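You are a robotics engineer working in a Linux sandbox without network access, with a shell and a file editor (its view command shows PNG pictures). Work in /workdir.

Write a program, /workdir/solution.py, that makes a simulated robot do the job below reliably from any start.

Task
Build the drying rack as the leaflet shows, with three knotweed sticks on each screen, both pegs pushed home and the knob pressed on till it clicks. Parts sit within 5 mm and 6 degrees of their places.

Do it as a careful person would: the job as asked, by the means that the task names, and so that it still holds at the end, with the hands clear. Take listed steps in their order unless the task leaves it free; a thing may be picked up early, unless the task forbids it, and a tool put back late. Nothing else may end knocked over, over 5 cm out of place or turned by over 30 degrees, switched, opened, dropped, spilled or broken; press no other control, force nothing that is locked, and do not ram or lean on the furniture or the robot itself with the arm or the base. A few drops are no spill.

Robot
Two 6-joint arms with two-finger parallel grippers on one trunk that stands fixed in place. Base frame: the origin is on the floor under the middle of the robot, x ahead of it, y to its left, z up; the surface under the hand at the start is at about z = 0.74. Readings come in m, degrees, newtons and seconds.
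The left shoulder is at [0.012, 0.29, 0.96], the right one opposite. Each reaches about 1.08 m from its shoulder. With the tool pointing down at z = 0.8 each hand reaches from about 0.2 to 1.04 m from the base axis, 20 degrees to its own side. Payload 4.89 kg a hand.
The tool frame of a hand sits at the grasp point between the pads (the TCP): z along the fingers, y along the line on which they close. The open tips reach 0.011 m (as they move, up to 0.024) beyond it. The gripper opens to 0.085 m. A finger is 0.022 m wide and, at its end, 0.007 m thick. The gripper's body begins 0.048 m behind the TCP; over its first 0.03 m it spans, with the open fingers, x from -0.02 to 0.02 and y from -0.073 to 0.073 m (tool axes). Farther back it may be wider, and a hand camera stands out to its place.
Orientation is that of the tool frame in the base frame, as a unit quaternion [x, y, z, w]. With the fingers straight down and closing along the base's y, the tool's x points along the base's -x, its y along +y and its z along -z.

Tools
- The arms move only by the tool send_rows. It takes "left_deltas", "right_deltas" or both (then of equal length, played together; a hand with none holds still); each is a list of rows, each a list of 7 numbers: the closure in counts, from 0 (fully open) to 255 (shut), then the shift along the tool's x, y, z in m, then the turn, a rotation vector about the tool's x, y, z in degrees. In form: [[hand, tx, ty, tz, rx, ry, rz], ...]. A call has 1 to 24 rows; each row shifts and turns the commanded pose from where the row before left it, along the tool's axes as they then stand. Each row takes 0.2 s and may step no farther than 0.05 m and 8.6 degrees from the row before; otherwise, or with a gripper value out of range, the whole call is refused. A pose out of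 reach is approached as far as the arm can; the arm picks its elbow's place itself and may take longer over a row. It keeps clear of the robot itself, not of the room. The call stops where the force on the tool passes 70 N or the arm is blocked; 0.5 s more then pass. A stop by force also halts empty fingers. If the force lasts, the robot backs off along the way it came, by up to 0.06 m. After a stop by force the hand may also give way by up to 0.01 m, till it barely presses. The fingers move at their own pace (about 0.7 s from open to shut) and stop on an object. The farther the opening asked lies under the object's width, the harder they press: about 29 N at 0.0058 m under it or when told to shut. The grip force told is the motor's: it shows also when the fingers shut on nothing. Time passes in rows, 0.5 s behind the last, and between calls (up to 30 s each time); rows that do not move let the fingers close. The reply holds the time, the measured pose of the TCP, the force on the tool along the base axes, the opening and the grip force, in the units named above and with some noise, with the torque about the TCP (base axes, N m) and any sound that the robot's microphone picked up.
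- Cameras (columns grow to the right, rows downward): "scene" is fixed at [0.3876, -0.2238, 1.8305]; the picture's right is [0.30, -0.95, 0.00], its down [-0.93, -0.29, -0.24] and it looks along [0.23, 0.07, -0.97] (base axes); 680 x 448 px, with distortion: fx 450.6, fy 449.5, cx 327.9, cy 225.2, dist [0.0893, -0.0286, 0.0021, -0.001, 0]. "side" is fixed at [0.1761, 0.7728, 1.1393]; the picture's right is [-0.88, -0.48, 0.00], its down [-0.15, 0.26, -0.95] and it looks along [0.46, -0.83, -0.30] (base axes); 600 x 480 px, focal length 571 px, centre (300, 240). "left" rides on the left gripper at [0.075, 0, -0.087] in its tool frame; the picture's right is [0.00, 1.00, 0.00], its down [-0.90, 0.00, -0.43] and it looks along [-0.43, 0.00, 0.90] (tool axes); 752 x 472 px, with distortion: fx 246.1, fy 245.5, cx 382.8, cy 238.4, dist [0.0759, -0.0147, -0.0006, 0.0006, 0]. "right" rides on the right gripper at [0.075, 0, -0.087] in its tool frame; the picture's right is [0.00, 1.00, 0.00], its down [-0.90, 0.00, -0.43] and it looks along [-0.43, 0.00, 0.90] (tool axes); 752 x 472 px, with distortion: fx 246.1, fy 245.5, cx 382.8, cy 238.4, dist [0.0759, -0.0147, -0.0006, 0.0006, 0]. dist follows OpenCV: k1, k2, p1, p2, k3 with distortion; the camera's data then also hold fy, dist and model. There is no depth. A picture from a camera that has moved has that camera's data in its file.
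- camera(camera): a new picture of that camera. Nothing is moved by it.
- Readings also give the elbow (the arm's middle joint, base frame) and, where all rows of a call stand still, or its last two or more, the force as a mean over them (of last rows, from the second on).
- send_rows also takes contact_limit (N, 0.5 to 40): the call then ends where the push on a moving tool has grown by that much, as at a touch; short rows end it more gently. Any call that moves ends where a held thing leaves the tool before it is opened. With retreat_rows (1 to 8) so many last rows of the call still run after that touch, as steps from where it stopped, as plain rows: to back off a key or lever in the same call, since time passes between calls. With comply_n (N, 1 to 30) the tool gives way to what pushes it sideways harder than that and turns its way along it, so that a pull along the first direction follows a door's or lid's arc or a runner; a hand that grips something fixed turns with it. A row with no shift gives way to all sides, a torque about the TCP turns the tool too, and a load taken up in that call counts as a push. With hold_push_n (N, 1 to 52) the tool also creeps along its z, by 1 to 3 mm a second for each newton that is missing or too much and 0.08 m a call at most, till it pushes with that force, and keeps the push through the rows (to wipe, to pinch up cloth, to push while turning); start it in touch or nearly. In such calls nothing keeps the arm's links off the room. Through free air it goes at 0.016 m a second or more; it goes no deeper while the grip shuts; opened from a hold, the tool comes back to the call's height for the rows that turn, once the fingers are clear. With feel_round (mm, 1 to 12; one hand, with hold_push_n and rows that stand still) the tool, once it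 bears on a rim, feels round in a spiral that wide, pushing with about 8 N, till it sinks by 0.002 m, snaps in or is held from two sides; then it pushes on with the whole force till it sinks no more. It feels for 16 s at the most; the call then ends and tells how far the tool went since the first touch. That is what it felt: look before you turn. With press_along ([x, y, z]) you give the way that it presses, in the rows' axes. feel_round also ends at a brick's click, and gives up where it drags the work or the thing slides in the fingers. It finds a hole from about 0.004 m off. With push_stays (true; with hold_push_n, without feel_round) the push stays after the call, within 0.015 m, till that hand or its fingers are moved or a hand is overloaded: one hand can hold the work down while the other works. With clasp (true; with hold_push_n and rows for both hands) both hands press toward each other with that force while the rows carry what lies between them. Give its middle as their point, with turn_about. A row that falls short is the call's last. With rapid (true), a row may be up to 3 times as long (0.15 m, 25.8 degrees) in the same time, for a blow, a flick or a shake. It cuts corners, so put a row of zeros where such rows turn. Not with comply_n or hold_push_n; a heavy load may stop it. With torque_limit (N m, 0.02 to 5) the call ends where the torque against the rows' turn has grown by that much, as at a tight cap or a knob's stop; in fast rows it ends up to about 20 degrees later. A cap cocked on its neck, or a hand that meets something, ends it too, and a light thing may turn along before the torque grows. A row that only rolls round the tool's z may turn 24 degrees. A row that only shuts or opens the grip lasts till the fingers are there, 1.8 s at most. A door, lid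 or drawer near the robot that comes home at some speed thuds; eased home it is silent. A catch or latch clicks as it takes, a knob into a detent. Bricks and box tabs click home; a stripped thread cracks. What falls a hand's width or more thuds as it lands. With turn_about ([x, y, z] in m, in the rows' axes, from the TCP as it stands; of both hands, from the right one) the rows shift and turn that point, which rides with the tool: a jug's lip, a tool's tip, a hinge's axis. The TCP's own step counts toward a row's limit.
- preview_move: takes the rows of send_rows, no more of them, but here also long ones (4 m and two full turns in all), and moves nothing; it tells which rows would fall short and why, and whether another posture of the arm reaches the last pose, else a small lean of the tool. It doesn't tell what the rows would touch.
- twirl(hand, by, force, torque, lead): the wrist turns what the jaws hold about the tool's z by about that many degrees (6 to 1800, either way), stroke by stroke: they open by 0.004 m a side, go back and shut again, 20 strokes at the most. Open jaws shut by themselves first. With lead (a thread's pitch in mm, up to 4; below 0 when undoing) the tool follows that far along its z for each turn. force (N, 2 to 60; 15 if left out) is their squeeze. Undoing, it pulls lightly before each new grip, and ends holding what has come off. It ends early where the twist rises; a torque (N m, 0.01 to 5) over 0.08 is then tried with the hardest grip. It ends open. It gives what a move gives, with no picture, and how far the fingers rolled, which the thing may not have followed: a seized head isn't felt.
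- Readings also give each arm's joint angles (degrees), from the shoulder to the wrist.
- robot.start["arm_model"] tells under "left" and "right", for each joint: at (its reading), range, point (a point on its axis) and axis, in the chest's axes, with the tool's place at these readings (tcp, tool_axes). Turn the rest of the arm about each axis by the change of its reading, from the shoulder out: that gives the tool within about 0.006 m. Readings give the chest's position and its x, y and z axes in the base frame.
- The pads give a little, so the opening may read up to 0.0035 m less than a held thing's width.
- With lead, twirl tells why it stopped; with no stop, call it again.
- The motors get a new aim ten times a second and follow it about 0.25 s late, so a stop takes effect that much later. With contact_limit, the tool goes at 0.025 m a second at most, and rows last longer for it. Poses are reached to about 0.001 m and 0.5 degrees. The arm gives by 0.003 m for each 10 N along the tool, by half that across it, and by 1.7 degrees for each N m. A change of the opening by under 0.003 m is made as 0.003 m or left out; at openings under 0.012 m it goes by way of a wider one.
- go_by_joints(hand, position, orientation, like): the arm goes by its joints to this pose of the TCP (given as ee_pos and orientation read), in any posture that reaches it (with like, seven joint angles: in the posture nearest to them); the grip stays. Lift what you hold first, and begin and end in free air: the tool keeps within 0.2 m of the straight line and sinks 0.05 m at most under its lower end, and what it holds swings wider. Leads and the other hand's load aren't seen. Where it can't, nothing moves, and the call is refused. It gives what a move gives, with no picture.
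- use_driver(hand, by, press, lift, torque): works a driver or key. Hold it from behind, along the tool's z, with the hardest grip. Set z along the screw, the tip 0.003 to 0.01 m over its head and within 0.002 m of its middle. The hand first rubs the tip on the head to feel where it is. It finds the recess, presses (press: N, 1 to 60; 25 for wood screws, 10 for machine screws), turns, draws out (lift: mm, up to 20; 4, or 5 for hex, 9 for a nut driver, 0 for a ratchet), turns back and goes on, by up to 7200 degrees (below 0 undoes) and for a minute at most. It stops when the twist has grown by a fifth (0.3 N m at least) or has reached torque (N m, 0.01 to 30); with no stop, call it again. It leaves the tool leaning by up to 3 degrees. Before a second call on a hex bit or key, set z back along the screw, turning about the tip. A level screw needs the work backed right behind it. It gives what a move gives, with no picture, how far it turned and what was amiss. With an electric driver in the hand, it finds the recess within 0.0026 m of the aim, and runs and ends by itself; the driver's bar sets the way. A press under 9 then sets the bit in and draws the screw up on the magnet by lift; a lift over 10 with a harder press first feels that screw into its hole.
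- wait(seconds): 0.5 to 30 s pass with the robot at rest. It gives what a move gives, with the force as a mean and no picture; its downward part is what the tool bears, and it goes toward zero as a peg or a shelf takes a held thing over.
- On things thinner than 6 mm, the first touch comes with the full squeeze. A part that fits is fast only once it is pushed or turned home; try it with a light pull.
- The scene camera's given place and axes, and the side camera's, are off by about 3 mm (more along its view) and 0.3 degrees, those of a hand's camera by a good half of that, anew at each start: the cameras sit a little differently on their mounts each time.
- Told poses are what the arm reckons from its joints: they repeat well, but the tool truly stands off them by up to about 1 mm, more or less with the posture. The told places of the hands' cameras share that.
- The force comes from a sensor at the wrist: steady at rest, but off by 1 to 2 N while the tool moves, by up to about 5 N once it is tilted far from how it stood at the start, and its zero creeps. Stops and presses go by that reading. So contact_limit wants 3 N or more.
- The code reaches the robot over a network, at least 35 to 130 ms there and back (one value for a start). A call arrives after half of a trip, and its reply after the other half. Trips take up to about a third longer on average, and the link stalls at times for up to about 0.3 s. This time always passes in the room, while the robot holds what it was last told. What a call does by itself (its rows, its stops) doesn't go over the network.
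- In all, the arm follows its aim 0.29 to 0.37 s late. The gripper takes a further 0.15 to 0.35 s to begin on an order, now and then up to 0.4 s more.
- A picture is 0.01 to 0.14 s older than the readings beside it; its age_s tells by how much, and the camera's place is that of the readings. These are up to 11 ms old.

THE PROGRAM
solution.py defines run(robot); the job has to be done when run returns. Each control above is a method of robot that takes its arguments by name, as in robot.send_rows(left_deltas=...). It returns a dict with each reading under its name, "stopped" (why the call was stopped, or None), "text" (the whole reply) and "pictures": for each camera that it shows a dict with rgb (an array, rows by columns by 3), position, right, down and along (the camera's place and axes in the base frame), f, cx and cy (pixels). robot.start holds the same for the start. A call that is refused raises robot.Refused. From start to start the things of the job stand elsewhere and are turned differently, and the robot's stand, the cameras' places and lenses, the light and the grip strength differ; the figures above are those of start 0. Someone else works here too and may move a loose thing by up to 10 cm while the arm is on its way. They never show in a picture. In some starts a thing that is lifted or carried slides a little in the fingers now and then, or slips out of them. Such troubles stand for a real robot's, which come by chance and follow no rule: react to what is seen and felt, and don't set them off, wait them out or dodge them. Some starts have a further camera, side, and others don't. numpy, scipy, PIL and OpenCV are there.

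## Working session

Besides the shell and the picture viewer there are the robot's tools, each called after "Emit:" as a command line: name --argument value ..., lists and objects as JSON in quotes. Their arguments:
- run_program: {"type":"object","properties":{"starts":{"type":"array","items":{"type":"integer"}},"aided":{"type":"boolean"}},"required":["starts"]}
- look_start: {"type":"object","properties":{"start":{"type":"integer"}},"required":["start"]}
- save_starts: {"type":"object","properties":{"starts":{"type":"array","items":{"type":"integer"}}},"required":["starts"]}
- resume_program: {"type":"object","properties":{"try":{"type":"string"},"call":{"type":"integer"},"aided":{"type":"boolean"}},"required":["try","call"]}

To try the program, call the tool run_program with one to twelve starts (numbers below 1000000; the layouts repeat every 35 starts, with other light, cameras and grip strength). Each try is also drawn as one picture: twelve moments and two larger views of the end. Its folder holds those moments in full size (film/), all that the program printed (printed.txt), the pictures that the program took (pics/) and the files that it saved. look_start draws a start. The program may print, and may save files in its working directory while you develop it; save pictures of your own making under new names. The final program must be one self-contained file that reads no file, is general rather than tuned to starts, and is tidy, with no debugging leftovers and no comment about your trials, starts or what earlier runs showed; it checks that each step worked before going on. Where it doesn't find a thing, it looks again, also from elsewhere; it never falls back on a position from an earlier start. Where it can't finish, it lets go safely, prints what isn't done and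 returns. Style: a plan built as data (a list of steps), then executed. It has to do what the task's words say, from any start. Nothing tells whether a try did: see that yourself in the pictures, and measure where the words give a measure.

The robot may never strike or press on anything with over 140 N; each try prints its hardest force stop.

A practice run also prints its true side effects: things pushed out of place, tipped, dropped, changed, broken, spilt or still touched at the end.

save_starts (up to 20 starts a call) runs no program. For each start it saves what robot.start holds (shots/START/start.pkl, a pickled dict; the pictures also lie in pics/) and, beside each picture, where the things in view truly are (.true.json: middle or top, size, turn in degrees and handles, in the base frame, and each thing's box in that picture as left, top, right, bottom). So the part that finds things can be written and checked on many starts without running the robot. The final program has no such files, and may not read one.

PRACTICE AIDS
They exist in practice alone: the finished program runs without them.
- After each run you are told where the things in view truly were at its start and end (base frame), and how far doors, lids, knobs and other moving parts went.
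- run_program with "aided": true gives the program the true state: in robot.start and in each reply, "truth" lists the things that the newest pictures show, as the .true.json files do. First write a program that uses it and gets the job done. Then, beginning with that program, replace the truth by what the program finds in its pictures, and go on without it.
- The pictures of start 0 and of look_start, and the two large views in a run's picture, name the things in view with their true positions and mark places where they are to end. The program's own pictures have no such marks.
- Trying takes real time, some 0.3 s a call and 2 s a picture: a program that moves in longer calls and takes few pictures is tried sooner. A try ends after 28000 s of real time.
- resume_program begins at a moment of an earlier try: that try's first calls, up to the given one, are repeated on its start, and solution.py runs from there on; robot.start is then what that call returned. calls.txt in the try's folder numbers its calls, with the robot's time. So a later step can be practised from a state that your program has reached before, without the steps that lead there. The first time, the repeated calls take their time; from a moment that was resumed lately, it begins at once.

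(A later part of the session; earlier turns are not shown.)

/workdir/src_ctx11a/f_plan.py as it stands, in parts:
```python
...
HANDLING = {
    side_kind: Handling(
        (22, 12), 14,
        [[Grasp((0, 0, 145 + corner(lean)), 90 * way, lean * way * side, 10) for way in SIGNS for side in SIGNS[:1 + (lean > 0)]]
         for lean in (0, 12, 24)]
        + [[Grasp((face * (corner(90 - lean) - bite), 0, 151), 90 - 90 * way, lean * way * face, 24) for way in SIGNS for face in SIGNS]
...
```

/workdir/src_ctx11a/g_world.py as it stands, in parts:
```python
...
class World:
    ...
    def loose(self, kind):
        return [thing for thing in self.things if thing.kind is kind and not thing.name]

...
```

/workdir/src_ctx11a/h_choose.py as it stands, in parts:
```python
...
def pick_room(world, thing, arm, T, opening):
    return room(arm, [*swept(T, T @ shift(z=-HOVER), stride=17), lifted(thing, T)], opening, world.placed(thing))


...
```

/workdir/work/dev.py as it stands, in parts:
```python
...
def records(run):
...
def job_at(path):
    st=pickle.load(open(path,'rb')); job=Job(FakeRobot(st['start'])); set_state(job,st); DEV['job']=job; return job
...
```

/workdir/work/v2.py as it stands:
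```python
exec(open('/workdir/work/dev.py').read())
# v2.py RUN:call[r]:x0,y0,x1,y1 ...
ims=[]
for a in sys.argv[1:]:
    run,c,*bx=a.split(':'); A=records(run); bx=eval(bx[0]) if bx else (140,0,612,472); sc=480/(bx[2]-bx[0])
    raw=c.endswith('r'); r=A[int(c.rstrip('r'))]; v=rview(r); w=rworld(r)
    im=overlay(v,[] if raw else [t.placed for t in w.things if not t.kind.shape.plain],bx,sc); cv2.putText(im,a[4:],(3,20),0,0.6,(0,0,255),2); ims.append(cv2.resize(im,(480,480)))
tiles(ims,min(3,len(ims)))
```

Emit:
run_program --starts '[412,413,414,415,416,417,418,419,420,421,422,423]'

```text
start 412: the program ran to its end; ended at 859 s after 503 calls; force stops 0; side effects: none; picture: runs/033_start412/film.png
truly, at the start (base frame, m): drying rack base middle [0.755, -0.105, 0.756], turned -92.0 degrees; rack side middle [0.578, -0.501, 0.848], turned -90.0 degrees; rack side middle [0.728, -0.494, 0.848], turned 90.0 degrees; top rail middle [0.653, -0.423, 0.755], turned 0.0 degrees; peeled knotweed stick middle [0.529, -0.312, 0.757], turned -90.0 degrees; peeled knotweed stick middle [0.56, -0.312, 0.757], turned -90.0 degrees; peeled knotweed stick middle [0.591, -0.312, 0.757], turned -90.0 degrees; peeled knotweed stick middle [0.622, -0.312, 0.757], turned -90.0 degrees; peeled knotweed stick middle [0.832, -0.276, 0.748], turned 87.0 degrees; peeled knotweed stick middle [0.702, -0.258, 0.757], turned -174.0 degrees; peeled knotweed stick middle [0.85, -0.377, 0.753], turned 15.0 degrees; peeled knotweed stick middle [0.619, -0.182, 0.748], turned -149.0 degrees; peeled knotweed stick middle [0.777, -0.313, 0.757], turned -90.0 degrees; slatted screen middle [0.572, 0.045, 0.76], turned 13.0 degrees; slatted screen middle [0.736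, 0.101, 0.76], turned -90.0 degrees; slatted screen middle [0.735, 0.254, 0.76], turned -90.0 degrees
truly, at the end (base frame, m): drying rack base middle [0.755, -0.105, 0.756], turned -92.0 degrees; rack side middle [0.758, -0.043, 0.846], turned -92.0 degrees; rack side middle [0.753, -0.167, 0.846], turned 88.0 degrees; top rail middle [0.756, -0.105, 0.92], turned 88.0 degrees; peeled knotweed stick middle [0.79, -0.105, 0.884], turned -92.0 degrees; peeled knotweed stick middle [0.755, -0.105, 0.884], turned -92.0 degrees; peeled knotweed stick middle [0.722, -0.103, 0.842], turned -92.0 degrees; peeled knotweed stick middle [0.789, -0.107, 0.8], turned -93.0 degrees; peeled knotweed stick middle [0.756, -0.105, 0.8], turned 88.0 degrees; peeled knotweed stick middle [0.722, -0.103, 0.884], turned -92.0 degrees; peeled knotweed stick middle [0.756, -0.105, 0.842], turned 88.0 degrees; peeled knotweed stick middle [0.789, -0.106, 0.842], turned -92.0 degrees; peeled knotweed stick middle [0.721, -0.104, 0.8], turned -92.0 degrees; slatted screen middle [0.743, -0.104, 0.883], turned -92.0 degrees; slatted screen middle [0.743, -0.105, 0.799], turned -92.0 degrees; slatted screen middle [0.743, -0.104, 0.841], turned -92.0 degrees
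fit the top screen: the screen has slipped out of the fingers
fit the second peg: stopped on the way (out of reach)
The drying rack is built.

start 413: the program ran to its end; ended at 981 s after 528 calls; force stops 0; side effects: none; picture: runs/033_start413/film.png
truly, at the start (base frame, m): drying rack base middle [0.635, -0.11, 0.756], turned -90.0 degrees; rack side middle [0.485, -0.494, 0.848], turned -90.0 degrees; rack side middle [0.635, -0.486, 0.848], turned 90.0 degrees; top rail middle [0.519, -0.429, 0.755], turned 2.0 degrees; peeled knotweed stick middle [0.635, -0.56, 0.748], turned -19.0 degrees; peeled knotweed stick middle [0.466, -0.305, 0.757], turned -90.0 degrees; peeled knotweed stick middle [0.497, -0.305, 0.757], turned -90.0 degrees; peeled knotweed stick middle [0.528, -0.305, 0.757], turned -90.0 degrees; peeled knotweed stick middle [0.559, -0.305, 0.757], turned -90.0 degrees; peeled knotweed stick middle [0.727, -0.294, 0.748], turned -99.0 degrees; peeled knotweed stick middle [0.508, -0.205, 0.748], turned 16.0 degrees; peeled knotweed stick middle [0.652, -0.305, 0.757], turned -90.0 degrees; peeled knotweed stick middle [0.728, -0.394, 0.754], turned -159.0 degrees; slatted screen middle [0.45, 0.033, 0.76], turned 69.0 degrees; slatted screen middle [0.67, 0.076, 0.76], turned -3.0 degrees; slatted screen middle [0.626, 0.235, 0.76], turned -91.0 degrees
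truly, at the end (base frame, m): drying rack base middle [0.635, -0.11, 0.756], turned -90.0 degrees; rack side middle [0.636, -0.048, 0.846], turned -90.0 degrees; rack side middle [0.636, -0.171, 0.846], turned 90.0 degrees; top rail middle [0.636, -0.109, 0.92], turned 90.0 degrees; peeled knotweed stick middle [0.636, -0.11, 0.842], turned 90.0 degrees; peeled knotweed stick middle [0.636, -0.109, 0.884], turned -90.0 degrees; peeled knotweed stick middle [0.601, -0.109, 0.884], turned -90.0 degrees; peeled knotweed stick middle [0.669, -0.109, 0.842], turned -90.0 degrees; peeled knotweed stick middle [0.669, -0.109, 0.8], turned -90.0 degrees; peeled knotweed stick middle [0.669, -0.11, 0.884], turned -90.0 degrees; peeled knotweed stick middle [0.601, -0.11, 0.842], turned 90.0 degrees; peeled knotweed stick middle [0.635, -0.11, 0.8], turned -90.0 degrees; peeled knotweed stick middle [0.601, -0.11, 0.8], turned -90.0 degrees; slatted screen middle [0.623, -0.11, 0.841], turned -90.0 degrees; slatted screen middle [0.624, -0.109, 0.799], turned -90.0 degrees; slatted screen middle [0.624, -0.109, 0.883], turned -90.0 degrees
fit the second side: the side has slipped out of the fingers
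fit the bottom screen: stopped on the way (out of reach)
The drying rack is built.

start 414: the program ran to its end; ended at 798 s after 473 calls; force stops 0; side effects: none; picture: runs/033_start414/film.png
truly, at the start (base frame, m): drying rack base middle [0.685, -0.11, 0.756], turned -90.0 degrees; rack side middle [0.52, -0.505, 0.848], turned -92.0 degrees; rack side middle [0.67, -0.501, 0.848], turned 88.0 degrees; top rail middle [0.597, -0.428, 0.755], turned -2.0 degrees; peeled knotweed stick middle [0.476, -0.314, 0.757], turned -92.0 degrees; peeled knotweed stick middle [0.507, -0.315, 0.757], turned -92.0 degrees; peeled knotweed stick middle [0.538, -0.316, 0.757], turned -92.0 degrees; peeled knotweed stick middle [0.569, -0.317, 0.757], turned -92.0 degrees; peeled knotweed stick middle [0.546, -0.187, 0.748], turned -43.0 degrees; peeled knotweed stick middle [0.747, -0.347, 0.757], turned 94.0 degrees; peeled knotweed stick middle [0.662, -0.32, 0.757], turned -92.0 degrees; peeled knotweed stick middle [0.802, -0.1, 0.748], turned -86.0 degrees; peeled knotweed stick middle [0.496, -0.105, 0.748], turned 11.0 degrees; slatted screen middle [0.509, 0.078, 0.76], turned 76.0 degrees; slatted screen middle [0.684, 0.11, 0.76], turned -89.0 degrees; slatted screen middle [0.682, 0.263, 0.76], turned -89.0 degrees
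truly, at the end (base frame, m): drying rack base middle [0.685, -0.11, 0.756], turned -90.0 degrees; rack side middle [0.686, -0.048, 0.846], turned -90.0 degrees; rack side middle [0.686, -0.171, 0.846], turned 90.0 degrees; top rail middle [0.686, -0.11, 0.92], turned 90.0 degrees; peeled knotweed stick middle [0.652, -0.11, 0.842], turned -90.0 degrees; peeled knotweed stick middle [0.72, -0.109, 0.884], turned -89.0 degrees; peeled knotweed stick middle [0.686, -0.109, 0.884], turned -90.0 degrees; peeled knotweed stick middle [0.72, -0.109, 0.842], turned -90.0 degrees; peeled knotweed stick middle [0.652, -0.109, 0.8], turned -90.0 degrees; peeled knotweed stick middle [0.72, -0.109, 0.8], turned 90.0 degrees; peeled knotweed stick middle [0.687, -0.11, 0.842], turned -90.0 degrees; peeled knotweed stick middle [0.687, -0.109, 0.8], turned -90.0 degrees; peeled knotweed stick middle [0.653, -0.111, 0.884], turned 90.0 degrees; slatted screen middle [0.674, -0.11, 0.883], turned -90.0 degrees; slatted screen middle [0.674, -0.11, 0.799], turned -90.0 degrees; slatted screen middle [0.674, -0.11, 0.841], turned -90.0 degrees
fit the knob: the knob has slipped out of the fingers
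The drying rack is built.

start 415: the program ran to its end; ended at 945 s after 521 calls; force stops 0; side effects: none; picture: runs/033_start415/film.png
truly, at the start (base frame, m): drying rack base middle [0.735, -0.06, 0.756], turned -90.0 degrees; rack side middle [0.585, -0.444, 0.848], turned -90.0 degrees; rack side middle [0.735, -0.436, 0.848], turned 90.0 degrees; top rail middle [0.66, -0.365, 0.755], turned 0.0 degrees; peeled knotweed stick middle [0.554, -0.15, 0.753], turned -65.0 degrees; peeled knotweed stick middle [0.566, -0.255, 0.757], turned -90.0 degrees; peeled knotweed stick middle [0.597, -0.255, 0.757], turned -90.0 degrees; peeled knotweed stick middle [0.628, -0.255, 0.757], turned -90.0 degrees; peeled knotweed stick middle [0.659, -0.255, 0.757], turned -90.0 degrees; peeled knotweed stick middle [0.837, -0.151, 0.748], turned -91.0 degrees; peeled knotweed stick middle [0.863, -0.334, 0.748], turned -94.0 degrees; peeled knotweed stick middle [0.864, 0.018, 0.748], turned 87.0 degrees; peeled knotweed stick middle [0.783, -0.255, 0.757], turned -90.0 degrees; slatted screen middle [0.553, 0.135, 0.76], turned 134.0 degrees; slatted screen middle [0.734, 0.148, 0.76], turned -90.0 degrees; slatted screen middle [0.735, 0.301, 0.76], turned -90.0 degrees
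truly, at the end (base frame, m): drying rack base middle [0.735, -0.06, 0.756], turned -90.0 degrees; rack side middle [0.736, 0.002, 0.846], turned -90.0 degrees; rack side middle [0.736, -0.121, 0.846], turned 90.0 degrees; top rail middle [0.736, -0.06, 0.92], turned 90.0 degrees; peeled knotweed stick middle [0.703, -0.06, 0.8], turned -90.0 degrees; peeled knotweed stick middle [0.77, -0.059, 0.884], turned -90.0 degrees; peeled knotweed stick middle [0.735, -0.06, 0.884], turned -90.0 degrees; peeled knotweed stick middle [0.702, -0.059, 0.884], turned -91.0 degrees; peeled knotweed stick middle [0.702, -0.059, 0.842], turned -90.0 degrees; peeled knotweed stick middle [0.736, -0.059, 0.842], turned -90.0 degrees; peeled knotweed stick middle [0.77, -0.06, 0.8], turned -90.0 degrees; peeled knotweed stick middle [0.771, -0.06, 0.842], turned 90.0 degrees; peeled knotweed stick middle [0.737, -0.06, 0.8], turned 90.0 degrees; slatted screen middle [0.724, -0.06, 0.883], turned -90.0 degrees; slatted screen middle [0.724, -0.059, 0.799], turned -90.0 degrees; slatted screen middle [0.724, -0.059, 0.841], turned -90.0 degrees
fit the middle screen: the screen has slipped out of the fingers
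fit the rail: the rail has slipped out of the fingers
The drying rack is built.

start 416: the program ran to its end; ended at 859 s after 500 calls; force stops 0; side effects: none; picture: runs/033_start416/film.png
truly, at the start (base frame, m): drying rack base middle [0.635, -0.21, 0.756], turned -90.0 degrees; rack side middle [0.485, -0.594, 0.848], turned -90.0 degrees; rack side middle [0.635, -0.586, 0.848], turned 90.0 degrees; top rail middle [0.56, -0.515, 0.755], turned 0.0 degrees; peeled knotweed stick middle [0.381, -0.274, 0.748], turned -78.0 degrees; peeled knotweed stick middle [0.466, -0.405, 0.757], turned -90.0 degrees; peeled knotweed stick middle [0.497, -0.405, 0.757], turned -90.0 degrees; peeled knotweed stick middle [0.528, -0.405, 0.757], turned -90.0 degrees; peeled knotweed stick middle [0.726, -0.188, 0.748], turned 91.0 degrees; peeled knotweed stick middle [0.478, -0.292, 0.748], turned -167.0 degrees; peeled knotweed stick middle [0.621, -0.405, 0.757], turned -90.0 degrees; peeled knotweed stick middle [0.652, -0.405, 0.757], turned -90.0 degrees; peeled knotweed stick middle [0.749, -0.487, 0.748], turned 86.0 degrees; slatted screen middle [0.468, -0.008, 0.76], turned -108.0 degrees; slatted screen middle [0.636, -0.008, 0.76], turned -94.0 degrees; slatted screen middle [0.623, 0.157, 0.76], turned 172.0 degrees
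truly, at the end (base frame, m): drying rack base middle [0.635, -0.21, 0.756], turned -90.0 degrees; rack side middle [0.636, -0.148, 0.846], turned -90.0 degrees; rack side middle [0.636, -0.272, 0.846], turned 90.0 degrees; top rail middle [0.636, -0.211, 0.92], turned 90.0 degrees; peeled knotweed stick middle [0.67, -0.209, 0.842], turned -90.0 degrees; peeled knotweed stick middle [0.669, -0.21, 0.884], turned -90.0 degrees; peeled knotweed stick middle [0.636, -0.209, 0.884], turned -90.0 degrees; peeled knotweed stick middle [0.602, -0.21, 0.884], turned -90.0 degrees; peeled knotweed stick middle [0.602, -0.21, 0.8], turned -90.0 degrees; peeled knotweed stick middle [0.635, -0.21, 0.8], turned -90.0 degrees; peeled knotweed stick middle [0.636, -0.211, 0.842], turned -90.0 degrees; peeled knotweed stick middle [0.602, -0.21, 0.842], turned -90.0 degrees; peeled knotweed stick middle [0.67, -0.21, 0.8], turned 90.0 degrees; slatted screen middle [0.624, -0.21, 0.841], turned -90.0 degrees; slatted screen middle [0.623, -0.21, 0.799], turned -90.0 degrees; slatted screen middle [0.624, -0.21, 0.883], turned -90.0 degrees
fit the second peg: the peg has slipped out of the fingers
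The drying rack is built.

start 417: the program ran to its end; ended at 805 s after 462 calls; force stops 0; side effects: none; picture: runs/033_start417/film.png
truly, at the start (base frame, m): drying rack base middle [0.666, -0.107, 0.756], turned -94.0 degrees; rack side middle [0.467, -0.507, 0.848], turned -93.0 degrees; rack side middle [0.617, -0.508, 0.848], turned 87.0 degrees; top rail middle [0.592, -0.43, 0.755], turned 2.0 degrees; peeled knotweed stick middle [0.368, -0.21, 0.748], turned 54.0 degrees; peeled knotweed stick middle [0.511, -0.187, 0.748], turned -32.0 degrees; peeled knotweed stick middle [0.49, -0.319, 0.757], turned -93.0 degrees; peeled knotweed stick middle [0.521, -0.321, 0.757], turned -93.0 degrees; peeled knotweed stick middle [0.552, -0.323, 0.757], turned -93.0 degrees; peeled knotweed stick middle [0.583, -0.325, 0.757], turned -93.0 degrees; peeled knotweed stick middle [0.614, -0.326, 0.757], turned -93.0 degrees; peeled knotweed stick middle [0.645, -0.328, 0.757], turned -93.0 degrees; peeled knotweed stick middle [0.676, -0.33, 0.757], turned -93.0 degrees; slatted screen middle [0.5, 0.098, 0.76], turned -92.0 degrees; slatted screen middle [0.647, 0.093, 0.76], turned -92.0 degrees; slatted screen middle [0.652, 0.246, 0.76], turned -92.0 degrees
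truly, at the end (base frame, m): drying rack base middle [0.666, -0.107, 0.756], turned -94.0 degrees; rack side middle [0.671, -0.045, 0.846], turned -94.0 degrees; rack side middle [0.662, -0.169, 0.846], turned 86.0 degrees; top rail middle [0.667, -0.107, 0.92], turned 86.0 degrees; peeled knotweed stick middle [0.667, -0.107, 0.8], turned 86.0 degrees; peeled knotweed stick middle [0.633, -0.104, 0.8], turned -94.0 degrees; peeled knotweed stick middle [0.701, -0.109, 0.8], turned -94.0 degrees; peeled knotweed stick middle [0.7, -0.109, 0.884], turned -94.0 degrees; peeled knotweed stick middle [0.666, -0.107, 0.884], turned -94.0 degrees; peeled knotweed stick middle [0.633, -0.106, 0.884], turned -94.0 degrees; peeled knotweed stick middle [0.7, -0.11, 0.842], turned -94.0 degrees; peeled knotweed stick middle [0.667, -0.107, 0.842], turned -94.0 degrees; peeled knotweed stick middle [0.633, -0.105, 0.842], turned -94.0 degrees; slatted screen middle [0.654, -0.106, 0.841], turned -94.0 degrees; slatted screen middle [0.655, -0.106, 0.799], turned -94.0 degrees; slatted screen middle [0.655, -0.106, 0.883], turned -94.0 degrees
fit the rail: the rail has slipped out of the fingers
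The drying rack is built.

start 418: the program ran to its end; ended at 1089 s after 635 calls; force stops 0; side effects: none; picture: runs/033_start418/film.png
truly, at the start (base frame, m): drying rack base middle [0.591, -0.164, 0.756], turned -120.0 degrees; rack side middle [0.435, -0.544, 0.848], turned -90.0 degrees; rack side middle [0.585, -0.536, 0.848], turned 90.0 degrees; top rail middle [0.51, -0.465, 0.755], turned 0.0 degrees; peeled knotweed stick middle [0.341, -0.341, 0.748], turned -84.0 degrees; peeled knotweed stick middle [0.416, -0.355, 0.757], turned -90.0 degrees; peeled knotweed stick middle [0.447, -0.355, 0.757], turned -90.0 degrees; peeled knotweed stick middle [0.478, -0.355, 0.757], turned -90.0 degrees; peeled knotweed stick middle [0.509, -0.355, 0.757], turned -90.0 degrees; peeled knotweed stick middle [0.54, -0.355, 0.757], turned -90.0 degrees; peeled knotweed stick middle [0.571, -0.355, 0.757], turned -90.0 degrees; peeled knotweed stick middle [0.602, -0.355, 0.757], turned -90.0 degrees; peeled knotweed stick middle [0.682, -0.399, 0.754], turned 5.0 degrees; slatted screen middle [0.438, 0.047, 0.76], turned -88.0 degrees; slatted screen middle [0.585, 0.053, 0.76], turned -88.0 degrees; slatted screen middle [0.579, 0.206, 0.76], turned -88.0 degrees
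truly, at the end (base frame, m): drying rack base middle [0.591, -0.164, 0.756], turned -119.0 degrees; rack side middle [0.561, -0.218, 0.846], turned 61.0 degrees; rack side middle [0.622, -0.11, 0.846], turned -119.0 degrees; top rail middle [0.592, -0.164, 0.92], turned 61.0 degrees; peeled knotweed stick middle [0.622, -0.18, 0.8], turned -119.0 degrees; peeled knotweed stick middle [0.591, -0.164, 0.8], turned -120.0 degrees; peeled knotweed stick middle [0.622, -0.181, 0.884], turned -120.0 degrees; peeled knotweed stick middle [0.592, -0.165, 0.884], turned -120.0 degrees; peeled knotweed stick middle [0.563, -0.148, 0.884], turned -119.0 degrees; peeled knotweed stick middle [0.622, -0.18, 0.842], turned -119.0 degrees; peeled knotweed stick middle [0.562, -0.146, 0.842], turned -120.0 degrees; peeled knotweed stick middle [0.593, -0.164, 0.842], turned -120.0 degrees; peeled knotweed stick middle [0.563, -0.147, 0.8], turned 60.0 degrees; slatted screen middle [0.581, -0.158, 0.841], turned -120.0 degrees; slatted screen middle [0.581, -0.158, 0.799], turned -120.0 degrees; slatted screen middle [0.581, -0.158, 0.883], turned -120.0 degrees
fit the first side: the side has slipped out of the fingers
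fit the first side: the side is not in its place
fit the bottom screen: the screen has slipped out of the fingers
fit the first peg: the peg does not go in
The drying rack is built.

start 419: the program ran to its end; ended at 886 s after 519 calls; force stops 0; side effects: none; picture: runs/033_start419/film.png
truly, at the start (base frame, m): drying rack base middle [0.635, -0.11, 0.756], turned -90.0 degrees; rack side middle [0.498, -0.507, 0.848], turned -91.0 degrees; rack side middle [0.648, -0.502, 0.848], turned 89.0 degrees; top rail middle [0.574, -0.43, 0.755], turned -1.0 degrees; peeled knotweed stick middle [0.392, -0.459, 0.748], turned 86.0 degrees; peeled knotweed stick middle [0.483, -0.318, 0.757], turned -91.0 degrees; peeled knotweed stick middle [0.514, -0.318, 0.757], turned -91.0 degrees; peeled knotweed stick middle [0.545, -0.319, 0.757], turned -91.0 degrees; peeled knotweed stick middle [0.576, -0.32, 0.757], turned -91.0 degrees; peeled knotweed stick middle [0.503, -0.18, 0.748], turned 158.0 degrees; peeled knotweed stick middle [0.638, -0.321, 0.757], turned -91.0 degrees; peeled knotweed stick middle [0.744, -0.055, 0.748], turned -91.0 degrees; peeled knotweed stick middle [0.734, -0.185, 0.748], turned -96.0 degrees; slatted screen middle [0.445, 0.097, 0.76], turned -17.0 degrees; slatted screen middle [0.63, 0.1, 0.76], turned -90.0 degrees; slatted screen middle [0.63, 0.253, 0.76], turned -90.0 degrees
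truly, at the end (base frame, m): drying rack base middle [0.635, -0.11, 0.756], turned -90.0 degrees; rack side middle [0.636, -0.048, 0.846], turned -90.0 degrees; rack side middle [0.636, -0.172, 0.846], turned 90.0 degrees; top rail middle [0.636, -0.11, 0.92], turned 90.0 degrees; peeled knotweed stick middle [0.636, -0.11, 0.842], turned 89.0 degrees; peeled knotweed stick middle [0.601, -0.111, 0.884], turned -90.0 degrees; peeled knotweed stick middle [0.67, -0.111, 0.842], turned -90.0 degrees; peeled knotweed stick middle [0.602, -0.11, 0.842], turned -90.0 degrees; peeled knotweed stick middle [0.669, -0.109, 0.8], turned -90.0 degrees; peeled knotweed stick middle [0.602, -0.11, 0.8], turned -90.0 degrees; peeled knotweed stick middle [0.637, -0.11, 0.8], turned -90.0 degrees; peeled knotweed stick middle [0.67, -0.109, 0.884], turned -91.0 degrees; peeled knotweed stick middle [0.636, -0.11, 0.884], turned -90.0 degrees; slatted screen middle [0.624, -0.11, 0.799], turned -90.0 degrees; slatted screen middle [0.624, -0.109, 0.841], turned -90.0 degrees; slatted screen middle [0.624, -0.109, 0.883], turned -90.0 degrees
fit the middle screen: the screen is not where it was
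fit the first peg: the peg has slipped out of the fingers
The drying rack is built.

start 420: the program ran to its end; ended at 707 s after 345 calls; force stops 0; side effects: none; picture: runs/033_start420/film.png
truly, at the start (base frame, m): drying rack base middle [0.741, -0.053, 0.756], turned -96.0 degrees; rack side middle [0.585, -0.444, 0.848], turned -90.0 degrees; rack side middle [0.735, -0.436, 0.848], turned 90.0 degrees; top rail middle [0.619, -0.366, 0.755], turned 179.0 degrees; peeled knotweed stick middle [0.535, -0.255, 0.757], turned -90.0 degrees; peeled knotweed stick middle [0.566, -0.255, 0.757], turned -90.0 degrees; peeled knotweed stick middle [0.597, -0.255, 0.757], turned -90.0 degrees; peeled knotweed stick middle [0.628, -0.255, 0.757], turned -90.0 degrees; peeled knotweed stick middle [0.905, -0.336, 0.748], turned -36.0 degrees; peeled knotweed stick middle [0.69, -0.255, 0.757], turned -90.0 degrees; peeled knotweed stick middle [0.592, -0.141, 0.748], turned 43.0 degrees; peeled knotweed stick middle [0.752, -0.255, 0.757], turned -90.0 degrees; peeled knotweed stick middle [0.783, -0.255, 0.757], turned -90.0 degrees; slatted screen middle [0.556, 0.111, 0.76], turned 28.0 degrees; slatted screen middle [0.73, 0.15, 0.76], turned -90.0 degrees; slatted screen middle [0.73, 0.303, 0.76], turned -90.0 degrees
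truly, at the end (base frame, m): drying rack base middle [0.741, -0.053, 0.756], turned -96.0 degrees; rack side middle [0.748, 0.008, 0.846], turned -96.0 degrees; rack side middle [0.738, -0.13, 0.781], turned 83.0 degrees; top rail middle [0.619, -0.366, 0.755], turned 179.0 degrees; peeled knotweed stick middle [0.535, -0.255, 0.757], turned -90.0 degrees; peeled knotweed stick middle [0.566, -0.255, 0.757], turned -90.0 degrees; peeled knotweed stick middle [0.597, -0.255, 0.757], turned -90.0 degrees; peeled knotweed stick middle [0.628, -0.255, 0.757], turned -90.0 degrees; peeled knotweed stick middle [0.905, -0.336, 0.748], turned -36.0 degrees; peeled knotweed stick middle [0.691, -0.267, 0.757], turned -90.0 degrees; peeled knotweed stick middle [0.592, -0.141, 0.748], turned 43.0 degrees; peeled knotweed stick middle [0.752, -0.255, 0.757], turned -90.0 degrees; peeled knotweed stick middle [0.783, -0.255, 0.757], turned -90.0 degrees; slatted screen middle [0.556, 0.111, 0.76], turned 28.0 degrees; slatted screen middle [0.73, 0.15, 0.76], turned -90.0 degrees; slatted screen middle [0.73, 0.303, 0.76], turned -90.0 degrees
fit the second side: the side has slipped out of the fingers
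fit the second side: no side can be taken and set in
fit the second side: no side can be taken and set in
fit the second side: no side can be taken and set in
fit the second side: no side can be taken and set in
fit the second side: no side can be taken and set in
fit the second side: no side can be taken and set in
fit the second side: no side can be taken and set in
fit the second side: no side can be taken and set in
fit the second side: no side can be taken and set in
Not done: fit the second side; fit the bottom screen; fit the front stick of the bottom screen; fit the middle stick of the bottom screen; fit the back stick of the bottom screen; fit the middle screen; fit the front stick of the middle screen; fit the middle stick of the middle screen; fit the back stick of the middle screen; fit the top screen; fit the front stick of the top screen; fit the middle stick of the top screen; fit the back stick of the top screen; fit the rail; fit the first peg; push home the first peg; fit the second peg; push home the second peg; fit the knob; press on the knob

start 421: the program ran to its end; ended at 886 s after 512 calls; force stops 0; side effects: none; picture: runs/033_start421/film.png
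truly, at the start (base frame, m): drying rack base middle [0.673, -0.144, 0.756], turned 6.0 degrees; rack side middle [0.535, -0.544, 0.848], turned -90.0 degrees; rack side middle [0.685, -0.536, 0.848], turned 90.0 degrees; top rail middle [0.61, -0.465, 0.755], turned 0.0 degrees; peeled knotweed stick middle [0.533, -0.612, 0.748], turned -170.0 degrees; peeled knotweed stick middle [0.498, -0.261, 0.753], turned -112.0 degrees; peeled knotweed stick middle [0.547, -0.355, 0.757], turned -90.0 degrees; peeled knotweed stick middle [0.578, -0.355, 0.757], turned -90.0 degrees; peeled knotweed stick middle [0.609, -0.355, 0.757], turned -90.0 degrees; peeled knotweed stick middle [0.64, -0.355, 0.757], turned -90.0 degrees; peeled knotweed stick middle [0.671, -0.355, 0.757], turned -90.0 degrees; peeled knotweed stick middle [0.784, -0.284, 0.748], turned 91.0 degrees; peeled knotweed stick middle [0.616, -0.26, 0.748], turned 26.0 degrees; slatted screen middle [0.52, 0.034, 0.76], turned -1.0 degrees; slatted screen middle [0.671, 0.038, 0.76], turned -91.0 degrees; slatted screen middle [0.726, 0.204, 0.76], turned 88.0 degrees
truly, at the end (base frame, m): drying rack base middle [0.673, -0.144, 0.756], turned 6.0 degrees; rack side middle [0.612, -0.152, 0.846], turned 6.0 degrees; rack side middle [0.735, -0.138, 0.846], turned -174.0 degrees; top rail middle [0.674, -0.146, 0.92], turned 6.0 degrees; peeled knotweed stick middle [0.677, -0.18, 0.842], turned -174.0 degrees; peeled knotweed stick middle [0.677, -0.179, 0.8], turned -174.0 degrees; peeled knotweed stick middle [0.676, -0.179, 0.884], turned -174.0 degrees; peeled knotweed stick middle [0.674, -0.144, 0.884], turned -174.0 degrees; peeled knotweed stick middle [0.671, -0.111, 0.884], turned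 -174.0 degrees; peeled knotweed stick middle [0.673, -0.146, 0.842], turned 6.0 degrees; peeled knotweed stick middle [0.67, -0.112, 0.842], turned -174.0 degrees; peeled knotweed stick middle [0.674, -0.145, 0.8], turned -174.0 degrees; peeled knotweed stick middle [0.67, -0.111, 0.8], turned 6.0 degrees; slatted screen middle [0.672, -0.133, 0.841], turned -174.0 degrees; slatted screen middle [0.672, -0.133, 0.799], turned -174.0 degrees; slatted screen middle [0.673, -0.133, 0.883], turned -174.0 degrees
fit the second side: the side has slipped out of the fingers
fit the second side: the rack is not where it was
The drying rack is built.

start 422: the program ran to its end; ended at 872 s after 509 calls; force stops 0; side effects: none; picture: runs/033_start422/film.png
truly, at the start (base frame, m): drying rack base middle [0.639, -0.087, 0.756], turned -93.0 degrees; rack side middle [0.535, -0.494, 0.848], turned -90.0 degrees; rack side middle [0.685, -0.486, 0.848], turned 90.0 degrees; top rail middle [0.61, -0.415, 0.755], turned 0.0 degrees; peeled knotweed stick middle [0.621, -0.555, 0.748], turned 175.0 degrees; peeled knotweed stick middle [0.516, -0.305, 0.757], turned -90.0 degrees; peeled knotweed stick middle [0.502, -0.224, 0.748], turned 179.0 degrees; peeled knotweed stick middle [0.578, -0.305, 0.757], turned -90.0 degrees; peeled knotweed stick middle [0.798, -0.263, 0.748], turned 80.0 degrees; peeled knotweed stick middle [0.64, -0.305, 0.757], turned -90.0 degrees; peeled knotweed stick middle [0.671, -0.305, 0.757], turned -90.0 degrees; peeled knotweed stick middle [0.702, -0.305, 0.757], turned -90.0 degrees; peeled knotweed stick middle [0.733, -0.305, 0.757], turned -90.0 degrees; slatted screen middle [0.541, 0.111, 0.76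], turned -91.0 degrees; slatted screen middle [0.688, 0.109, 0.76], turned -91.0 degrees; slatted screen middle [0.689, 0.262, 0.76], turned -91.0 degrees
truly, at the end (base frame, m): drying rack base middle [0.639, -0.087, 0.756], turned -93.0 degrees; rack side middle [0.636, -0.149, 0.846], turned 87.0 degrees; rack side middle [0.643, -0.025, 0.846], turned -93.0 degrees; top rail middle [0.64, -0.087, 0.92], turned 87.0 degrees; peeled knotweed stick middle [0.673, -0.086, 0.8], turned -93.0 degrees; peeled knotweed stick middle [0.64, -0.088, 0.884], turned -93.0 degrees; peeled knotweed stick middle [0.674, -0.089, 0.884], turned -93.0 degrees; peeled knotweed stick middle [0.607, -0.085, 0.8], turned -93.0 degrees; peeled knotweed stick middle [0.64, -0.087, 0.8], turned 87.0 degrees; peeled knotweed stick middle [0.605, -0.085, 0.884], turned -93.0 degrees; peeled knotweed stick middle [0.673, -0.09, 0.842], turned -93.0 degrees; peeled knotweed stick middle [0.639, -0.088, 0.842], turned -93.0 degrees; peeled knotweed stick middle [0.605, -0.087, 0.842], turned -93.0 degrees; slatted screen middle [0.628, -0.087, 0.841], turned -93.0 degrees; slatted screen middle [0.628, -0.086, 0.799], turned -93.0 degrees; slatted screen middle [0.628, -0.086, 0.883], turned -93.0 degrees
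fit the knob: the knob has slipped out of the fingers
fit the knob: the knob has slipped out of the fingers
The drying rack is built.

start 423: the program ran to its end; ended at 855 s after 510 calls; force stops 0; side effects: none; picture: runs/033_start423/film.png
truly, at the start (base frame, m): drying rack base middle [0.674, -0.069, 0.756], turned 92.0 degrees; rack side middle [0.529, -0.453, 0.848], turned -88.0 degrees; rack side middle [0.678, -0.441, 0.848], turned 92.0 degrees; top rail middle [0.601, -0.372, 0.755], turned 2.0 degrees; peeled knotweed stick middle [0.473, -0.266, 0.757], turned -88.0 degrees; peeled knotweed stick middle [0.504, -0.265, 0.757], turned -88.0 degrees; peeled knotweed stick middle [0.543, -0.131, 0.748], turned 1.0 degrees; peeled knotweed stick middle [0.566, -0.263, 0.757], turned -88.0 degrees; peeled knotweed stick middle [0.495, -0.018, 0.748], turned 120.0 degrees; peeled knotweed stick middle [0.628, -0.261, 0.757], turned -88.0 degrees; peeled knotweed stick middle [0.659, -0.26, 0.757], turned -88.0 degrees; peeled knotweed stick middle [0.69, -0.259, 0.757], turned -88.0 degrees; peeled knotweed stick middle [0.721, -0.258, 0.757], turned -88.0 degrees; slatted screen middle [0.505, 0.115, 0.76], turned 1.0 degrees; slatted screen middle [0.686, 0.139, 0.76], turned -92.0 degrees; slatted screen middle [0.691, 0.292, 0.76], turned -92.0 degrees
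truly, at the end (base frame, m): drying rack base middle [0.674, -0.069, 0.756], turned 92.0 degrees; rack side middle [0.673, -0.007, 0.846], turned -88.0 degrees; rack side middle [0.677, -0.131, 0.846], turned 92.0 degrees; top rail middle [0.675, -0.069, 0.92], turned 91.0 degrees; peeled knotweed stick middle [0.641, -0.07, 0.884], turned -88.0 degrees; peeled knotweed stick middle [0.675, -0.069, 0.842], turned -88.0 degrees; peeled knotweed stick middle [0.676, -0.069, 0.8], turned -88.0 degrees; peeled knotweed stick middle [0.641, -0.069, 0.842], turned -89.0 degrees; peeled knotweed stick middle [0.641, -0.069, 0.8], turned 92.0 degrees; peeled knotweed stick middle [0.708, -0.067, 0.842], turned -88.0 degrees; peeled knotweed stick middle [0.709, -0.069, 0.884], turned -88.0 degrees; peeled knotweed stick middle [0.676, -0.069, 0.884], turned -88.0 degrees; peeled knotweed stick middle [0.708, -0.068, 0.8], turned -88.0 degrees; slatted screen middle [0.663, -0.069, 0.883], turned -88.0 degrees; slatted screen middle [0.663, -0.069, 0.799], turned -88.0 degrees; slatted screen middle [0.663, -0.068, 0.841], turned -88.0 degrees
fit the top screen: the screen has slipped out of the fingers
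fit the rail: the rail has slipped out of the fingers
The drying rack is built.
```

```bash
cd /workdir; cat > work/dbg_side.py <<'E'
exec(open('/workdir/work/dev.py').read())
note=lambda *a:None
job=job_at(sys.argv[1]); w=job.world
for t in w.things:
    if t.kind in (side_kind,base_kind,leaflet_kind): print(t.kind.name,t.name,t.middle, t.T[:3,:3].round(2).tolist(), round(t.rise))
t=[t for t in w.loose(side_kind) if t.toppled][0]
H=HANDLING[side_kind]
for rank,g in enumerate(H.grasps[3:]):
    out=[]
    for gr in g:
        T=t.T@gr.hold
        if T[2,2]>0.2: continue
        out.append((gr.camera,gr.lean,[round(pick_room(w,t,arm,T,gr.width+12),1) for arm in job.arms]))
    print(out)
E
ls runs/033_start420/state*; python work/dbg_side.py runs/033_start420/$(ls runs/033_start420 | grep state_ | sort -t_ -k2 -n | sed -n 5p); grep -E "DROP|found side|refit side" runs/033_start420/log.txt | sed -n 1,40p | grep -A3 DROP\  | cut -c1-150;  python - <<'E'
exec(open('/workdir/work/dev.py').read())
print(list(records('033_start420').keys())[:40])
E
```

```text
runs/033_start420/state_0.pkl
runs/033_start420/state_121.pkl
runs/033_start420/state_153.pkl
runs/033_start420/state_184.pkl
runs/033_start420/state_216.pkl
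runs/033_start420/state_248.pkl
runs/033_start420/state_26.pkl
runs/033_start420/state_279.pkl
runs/033_start420/state_311.pkl
runs/033_start420/state_45.pkl
runs/033_start420/state_57.pkl
runs/033_start420/state_89.pkl
side first side [0.746 0.009 0.846] [[-0.1, 1.0, 0.0], [-1.0, -0.1, 0.0], [0.0, 0.0, 1.0]] -1
base base [ 0.74  -0.053  0.756] [[-0.1, 1.0, 0.0], [-1.0, -0.1, 0.0], [0.0, 0.0, 1.0]] -9
leaflet  [ 0.938 -0.059  0.873] [[1.0, -0.0, 0.01], [0.0, 1.0, 0.0], [-0.01, -0.0, 1.0]] -7
side  [ 0.738 -0.13   0.781] [[0.0, -0.99, -0.15], [0.01, -0.15, 0.99], [-1.0, -0.01, 0.01]] 22
[(0, -55, [-inf, -inf]), (180, 55, [-inf, -inf])]
[(0, -45, [-inf, -inf]), (180, 45, [-inf, -inf])]
[(0, -65, [-inf, -inf]), (180, 65, [-inf, -inf])]
[(0, -55, [-inf, -inf]), (180, 55, [-inf, -inf])]
[(0, -45, [-inf, -inf]), (180, 45, [-inf, -inf])]
[(0, -65, [-inf, -inf]), (180, 65, [-inf, -inf])]
[(0, -78, [-inf, -inf]), (180, 78, [-inf, -inf])]
[(0, -90, [-inf, -inf]), (180, 90, [1.5, 1.5])]
[(0, -78, [-inf, -inf]), (180, 78, [-inf, -inf])]
[(0, -90, [-inf, -inf]), (180, 90, [1.5, 1.5])]
[56] DROP fit the second side travel 0.78 [748.0, -191.0, 997.0] 
[86] found side e0.59 c0.67 n785 at [748.2, -203.1, 785.0] h-178.4
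[89] refit side e0.62 c0.96 n270 at [749.2, -203.2, 784.3] h53.9 d[1.0, -0.1, -0.7] r[0.4, -1.2, -0.3]
[89] refit side e0.62 c0.96 n270 at [749.3, -203.4, 784.7] h43.4 d[1.1, -0.3, -0.3] r[0.4, -1.3, -0.3]
[5, 8, 11, 17, 20, 23, 26, 30, 35, 38, 40, 45, 49, 54, 62, 65, 68, 74, 77, 80, 83, 86, 89, 94, 97, 100, 106, 109, 112, 115, 118, 121, 126, 129, 132, 138, 141, 144, 147, 150]
```

```bash
cd /workdir; python work/v2.py 033_start420:89r 033_start420:121r; grep -n -B4 -A2 "out of reach" runs/033_start41[23]/log.txt | grep -v "refit\|located\|settled" | cut -c1-330 | cut -d/ -f2- | head -24
```

```text
033_start412/log.txt-899-[403]   mv l 4  t 696.5 [360.4, 619.8, 1100.7] err [0.4, -0.2, 0.7] 0.47 F [-0.1, -0.2, -0.2] w 50.5 M [0.05, -0.04, 0.01] 
033_start412/log.txt-900-[405]   mv r 24  t 702.5 [548.0, -593.8, 1159.6] err [-0.1, -0.3, -1.1] 0.26 F [-0.4, -1.1, -0.2] w 27.9 M [0.15, -0.05, 0.02] 
033_start412/log.txt-901-[406]   mv r 24  t 708.0 [584.2, 188.6, 954.0] err [1.9, -0.3, -1.1] 0.39 F [-0.1, -0.7, 0.3] w 27.9 M [0.13, 0.0, 0.02] 
033_start412/log.txt-902-[407]   mv r 18  t 710.7 [367.7, 375.1, 868.2] err [-203.7, 46.3, 42.2] 0.79 F [0.3, -0.3, -0.1] w 27.9 M [0.07, 0.07, 0.01] 
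033_start412/log.txt:903:[407]   TEXT right hand out of reach, approached as far as the arm can: row 10 (row 10: the arm would meet the other arm; short by 0.013 m and 0.0 degrees)
033_start412/log.txt:904:[407] SETBACK fit the second peg stopped on the way (out of reach)
033_start412/log.txt-905-[407] STEP fit the second peg cpu 122 real 1373
033_start412/log.txt-906-[409]   mv r 24  t 716.3 [712.0, -204.2, 1032.3] err [-2.0, -2.1, -2.2] 0.5 F [-0.3, -0.6, -0.3] w 27.9 M [0.09, -0.03, 0.01] 
--
033_start413/log.txt-285-[121] choice right wanted 1.4 rank 0 90 -30 spin 0 opening 32 seat 0
033_start413/log.txt-286-[122]   mv r 1  t 224.5 [705.4, -169.4, 945.3] err [-0.0, 0.0, -0.4] 0.16 F [-1.2, -0.6, -1.3] w 31.5 M [0.05, 0.03, -0.03] 
033_start413/log.txt-287-[124]   mv r 24  t 230.6 [504.0, 233.4, 974.1] err [1.1, -0.0, 0.9] 0.14 F [-0.3, -0.9, 0.0] w 31.5 M [0.14, -0.02, 0.0] 
033_start413/log.txt-288-[125]   mv r 17  t 233.5 [388.9, 380.7, 969.4] err [-139.6, 145.5, 147.3] 2.55 F [1.0, -1.0, -0.8] w 31.5 M [0.15, 0.03, 0.02] 
033_start413/log.txt:289:[125]   TEXT right hand out of reach, approached as far as the arm can: row 10 (row 10: the arm would meet the other arm; short by 0.008 m and 2.0 degrees)
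033_start413/log.txt:290:[125] SETBACK fit the bottom screen stopped on the way (out of reach)
033_start413/log.txt-291-[125] STEP fit the bottom screen cpu 67 real 556
033_start413/log.txt-292-[127]   mv r 24  t 239.2 [722.1, -219.2, 1080.2] err [0.8, -0.3, -1.4] 0.38 F [0.4, 0.2, -0.3] w 31.5 M [-0.03, 0.07, -0.06] 
```

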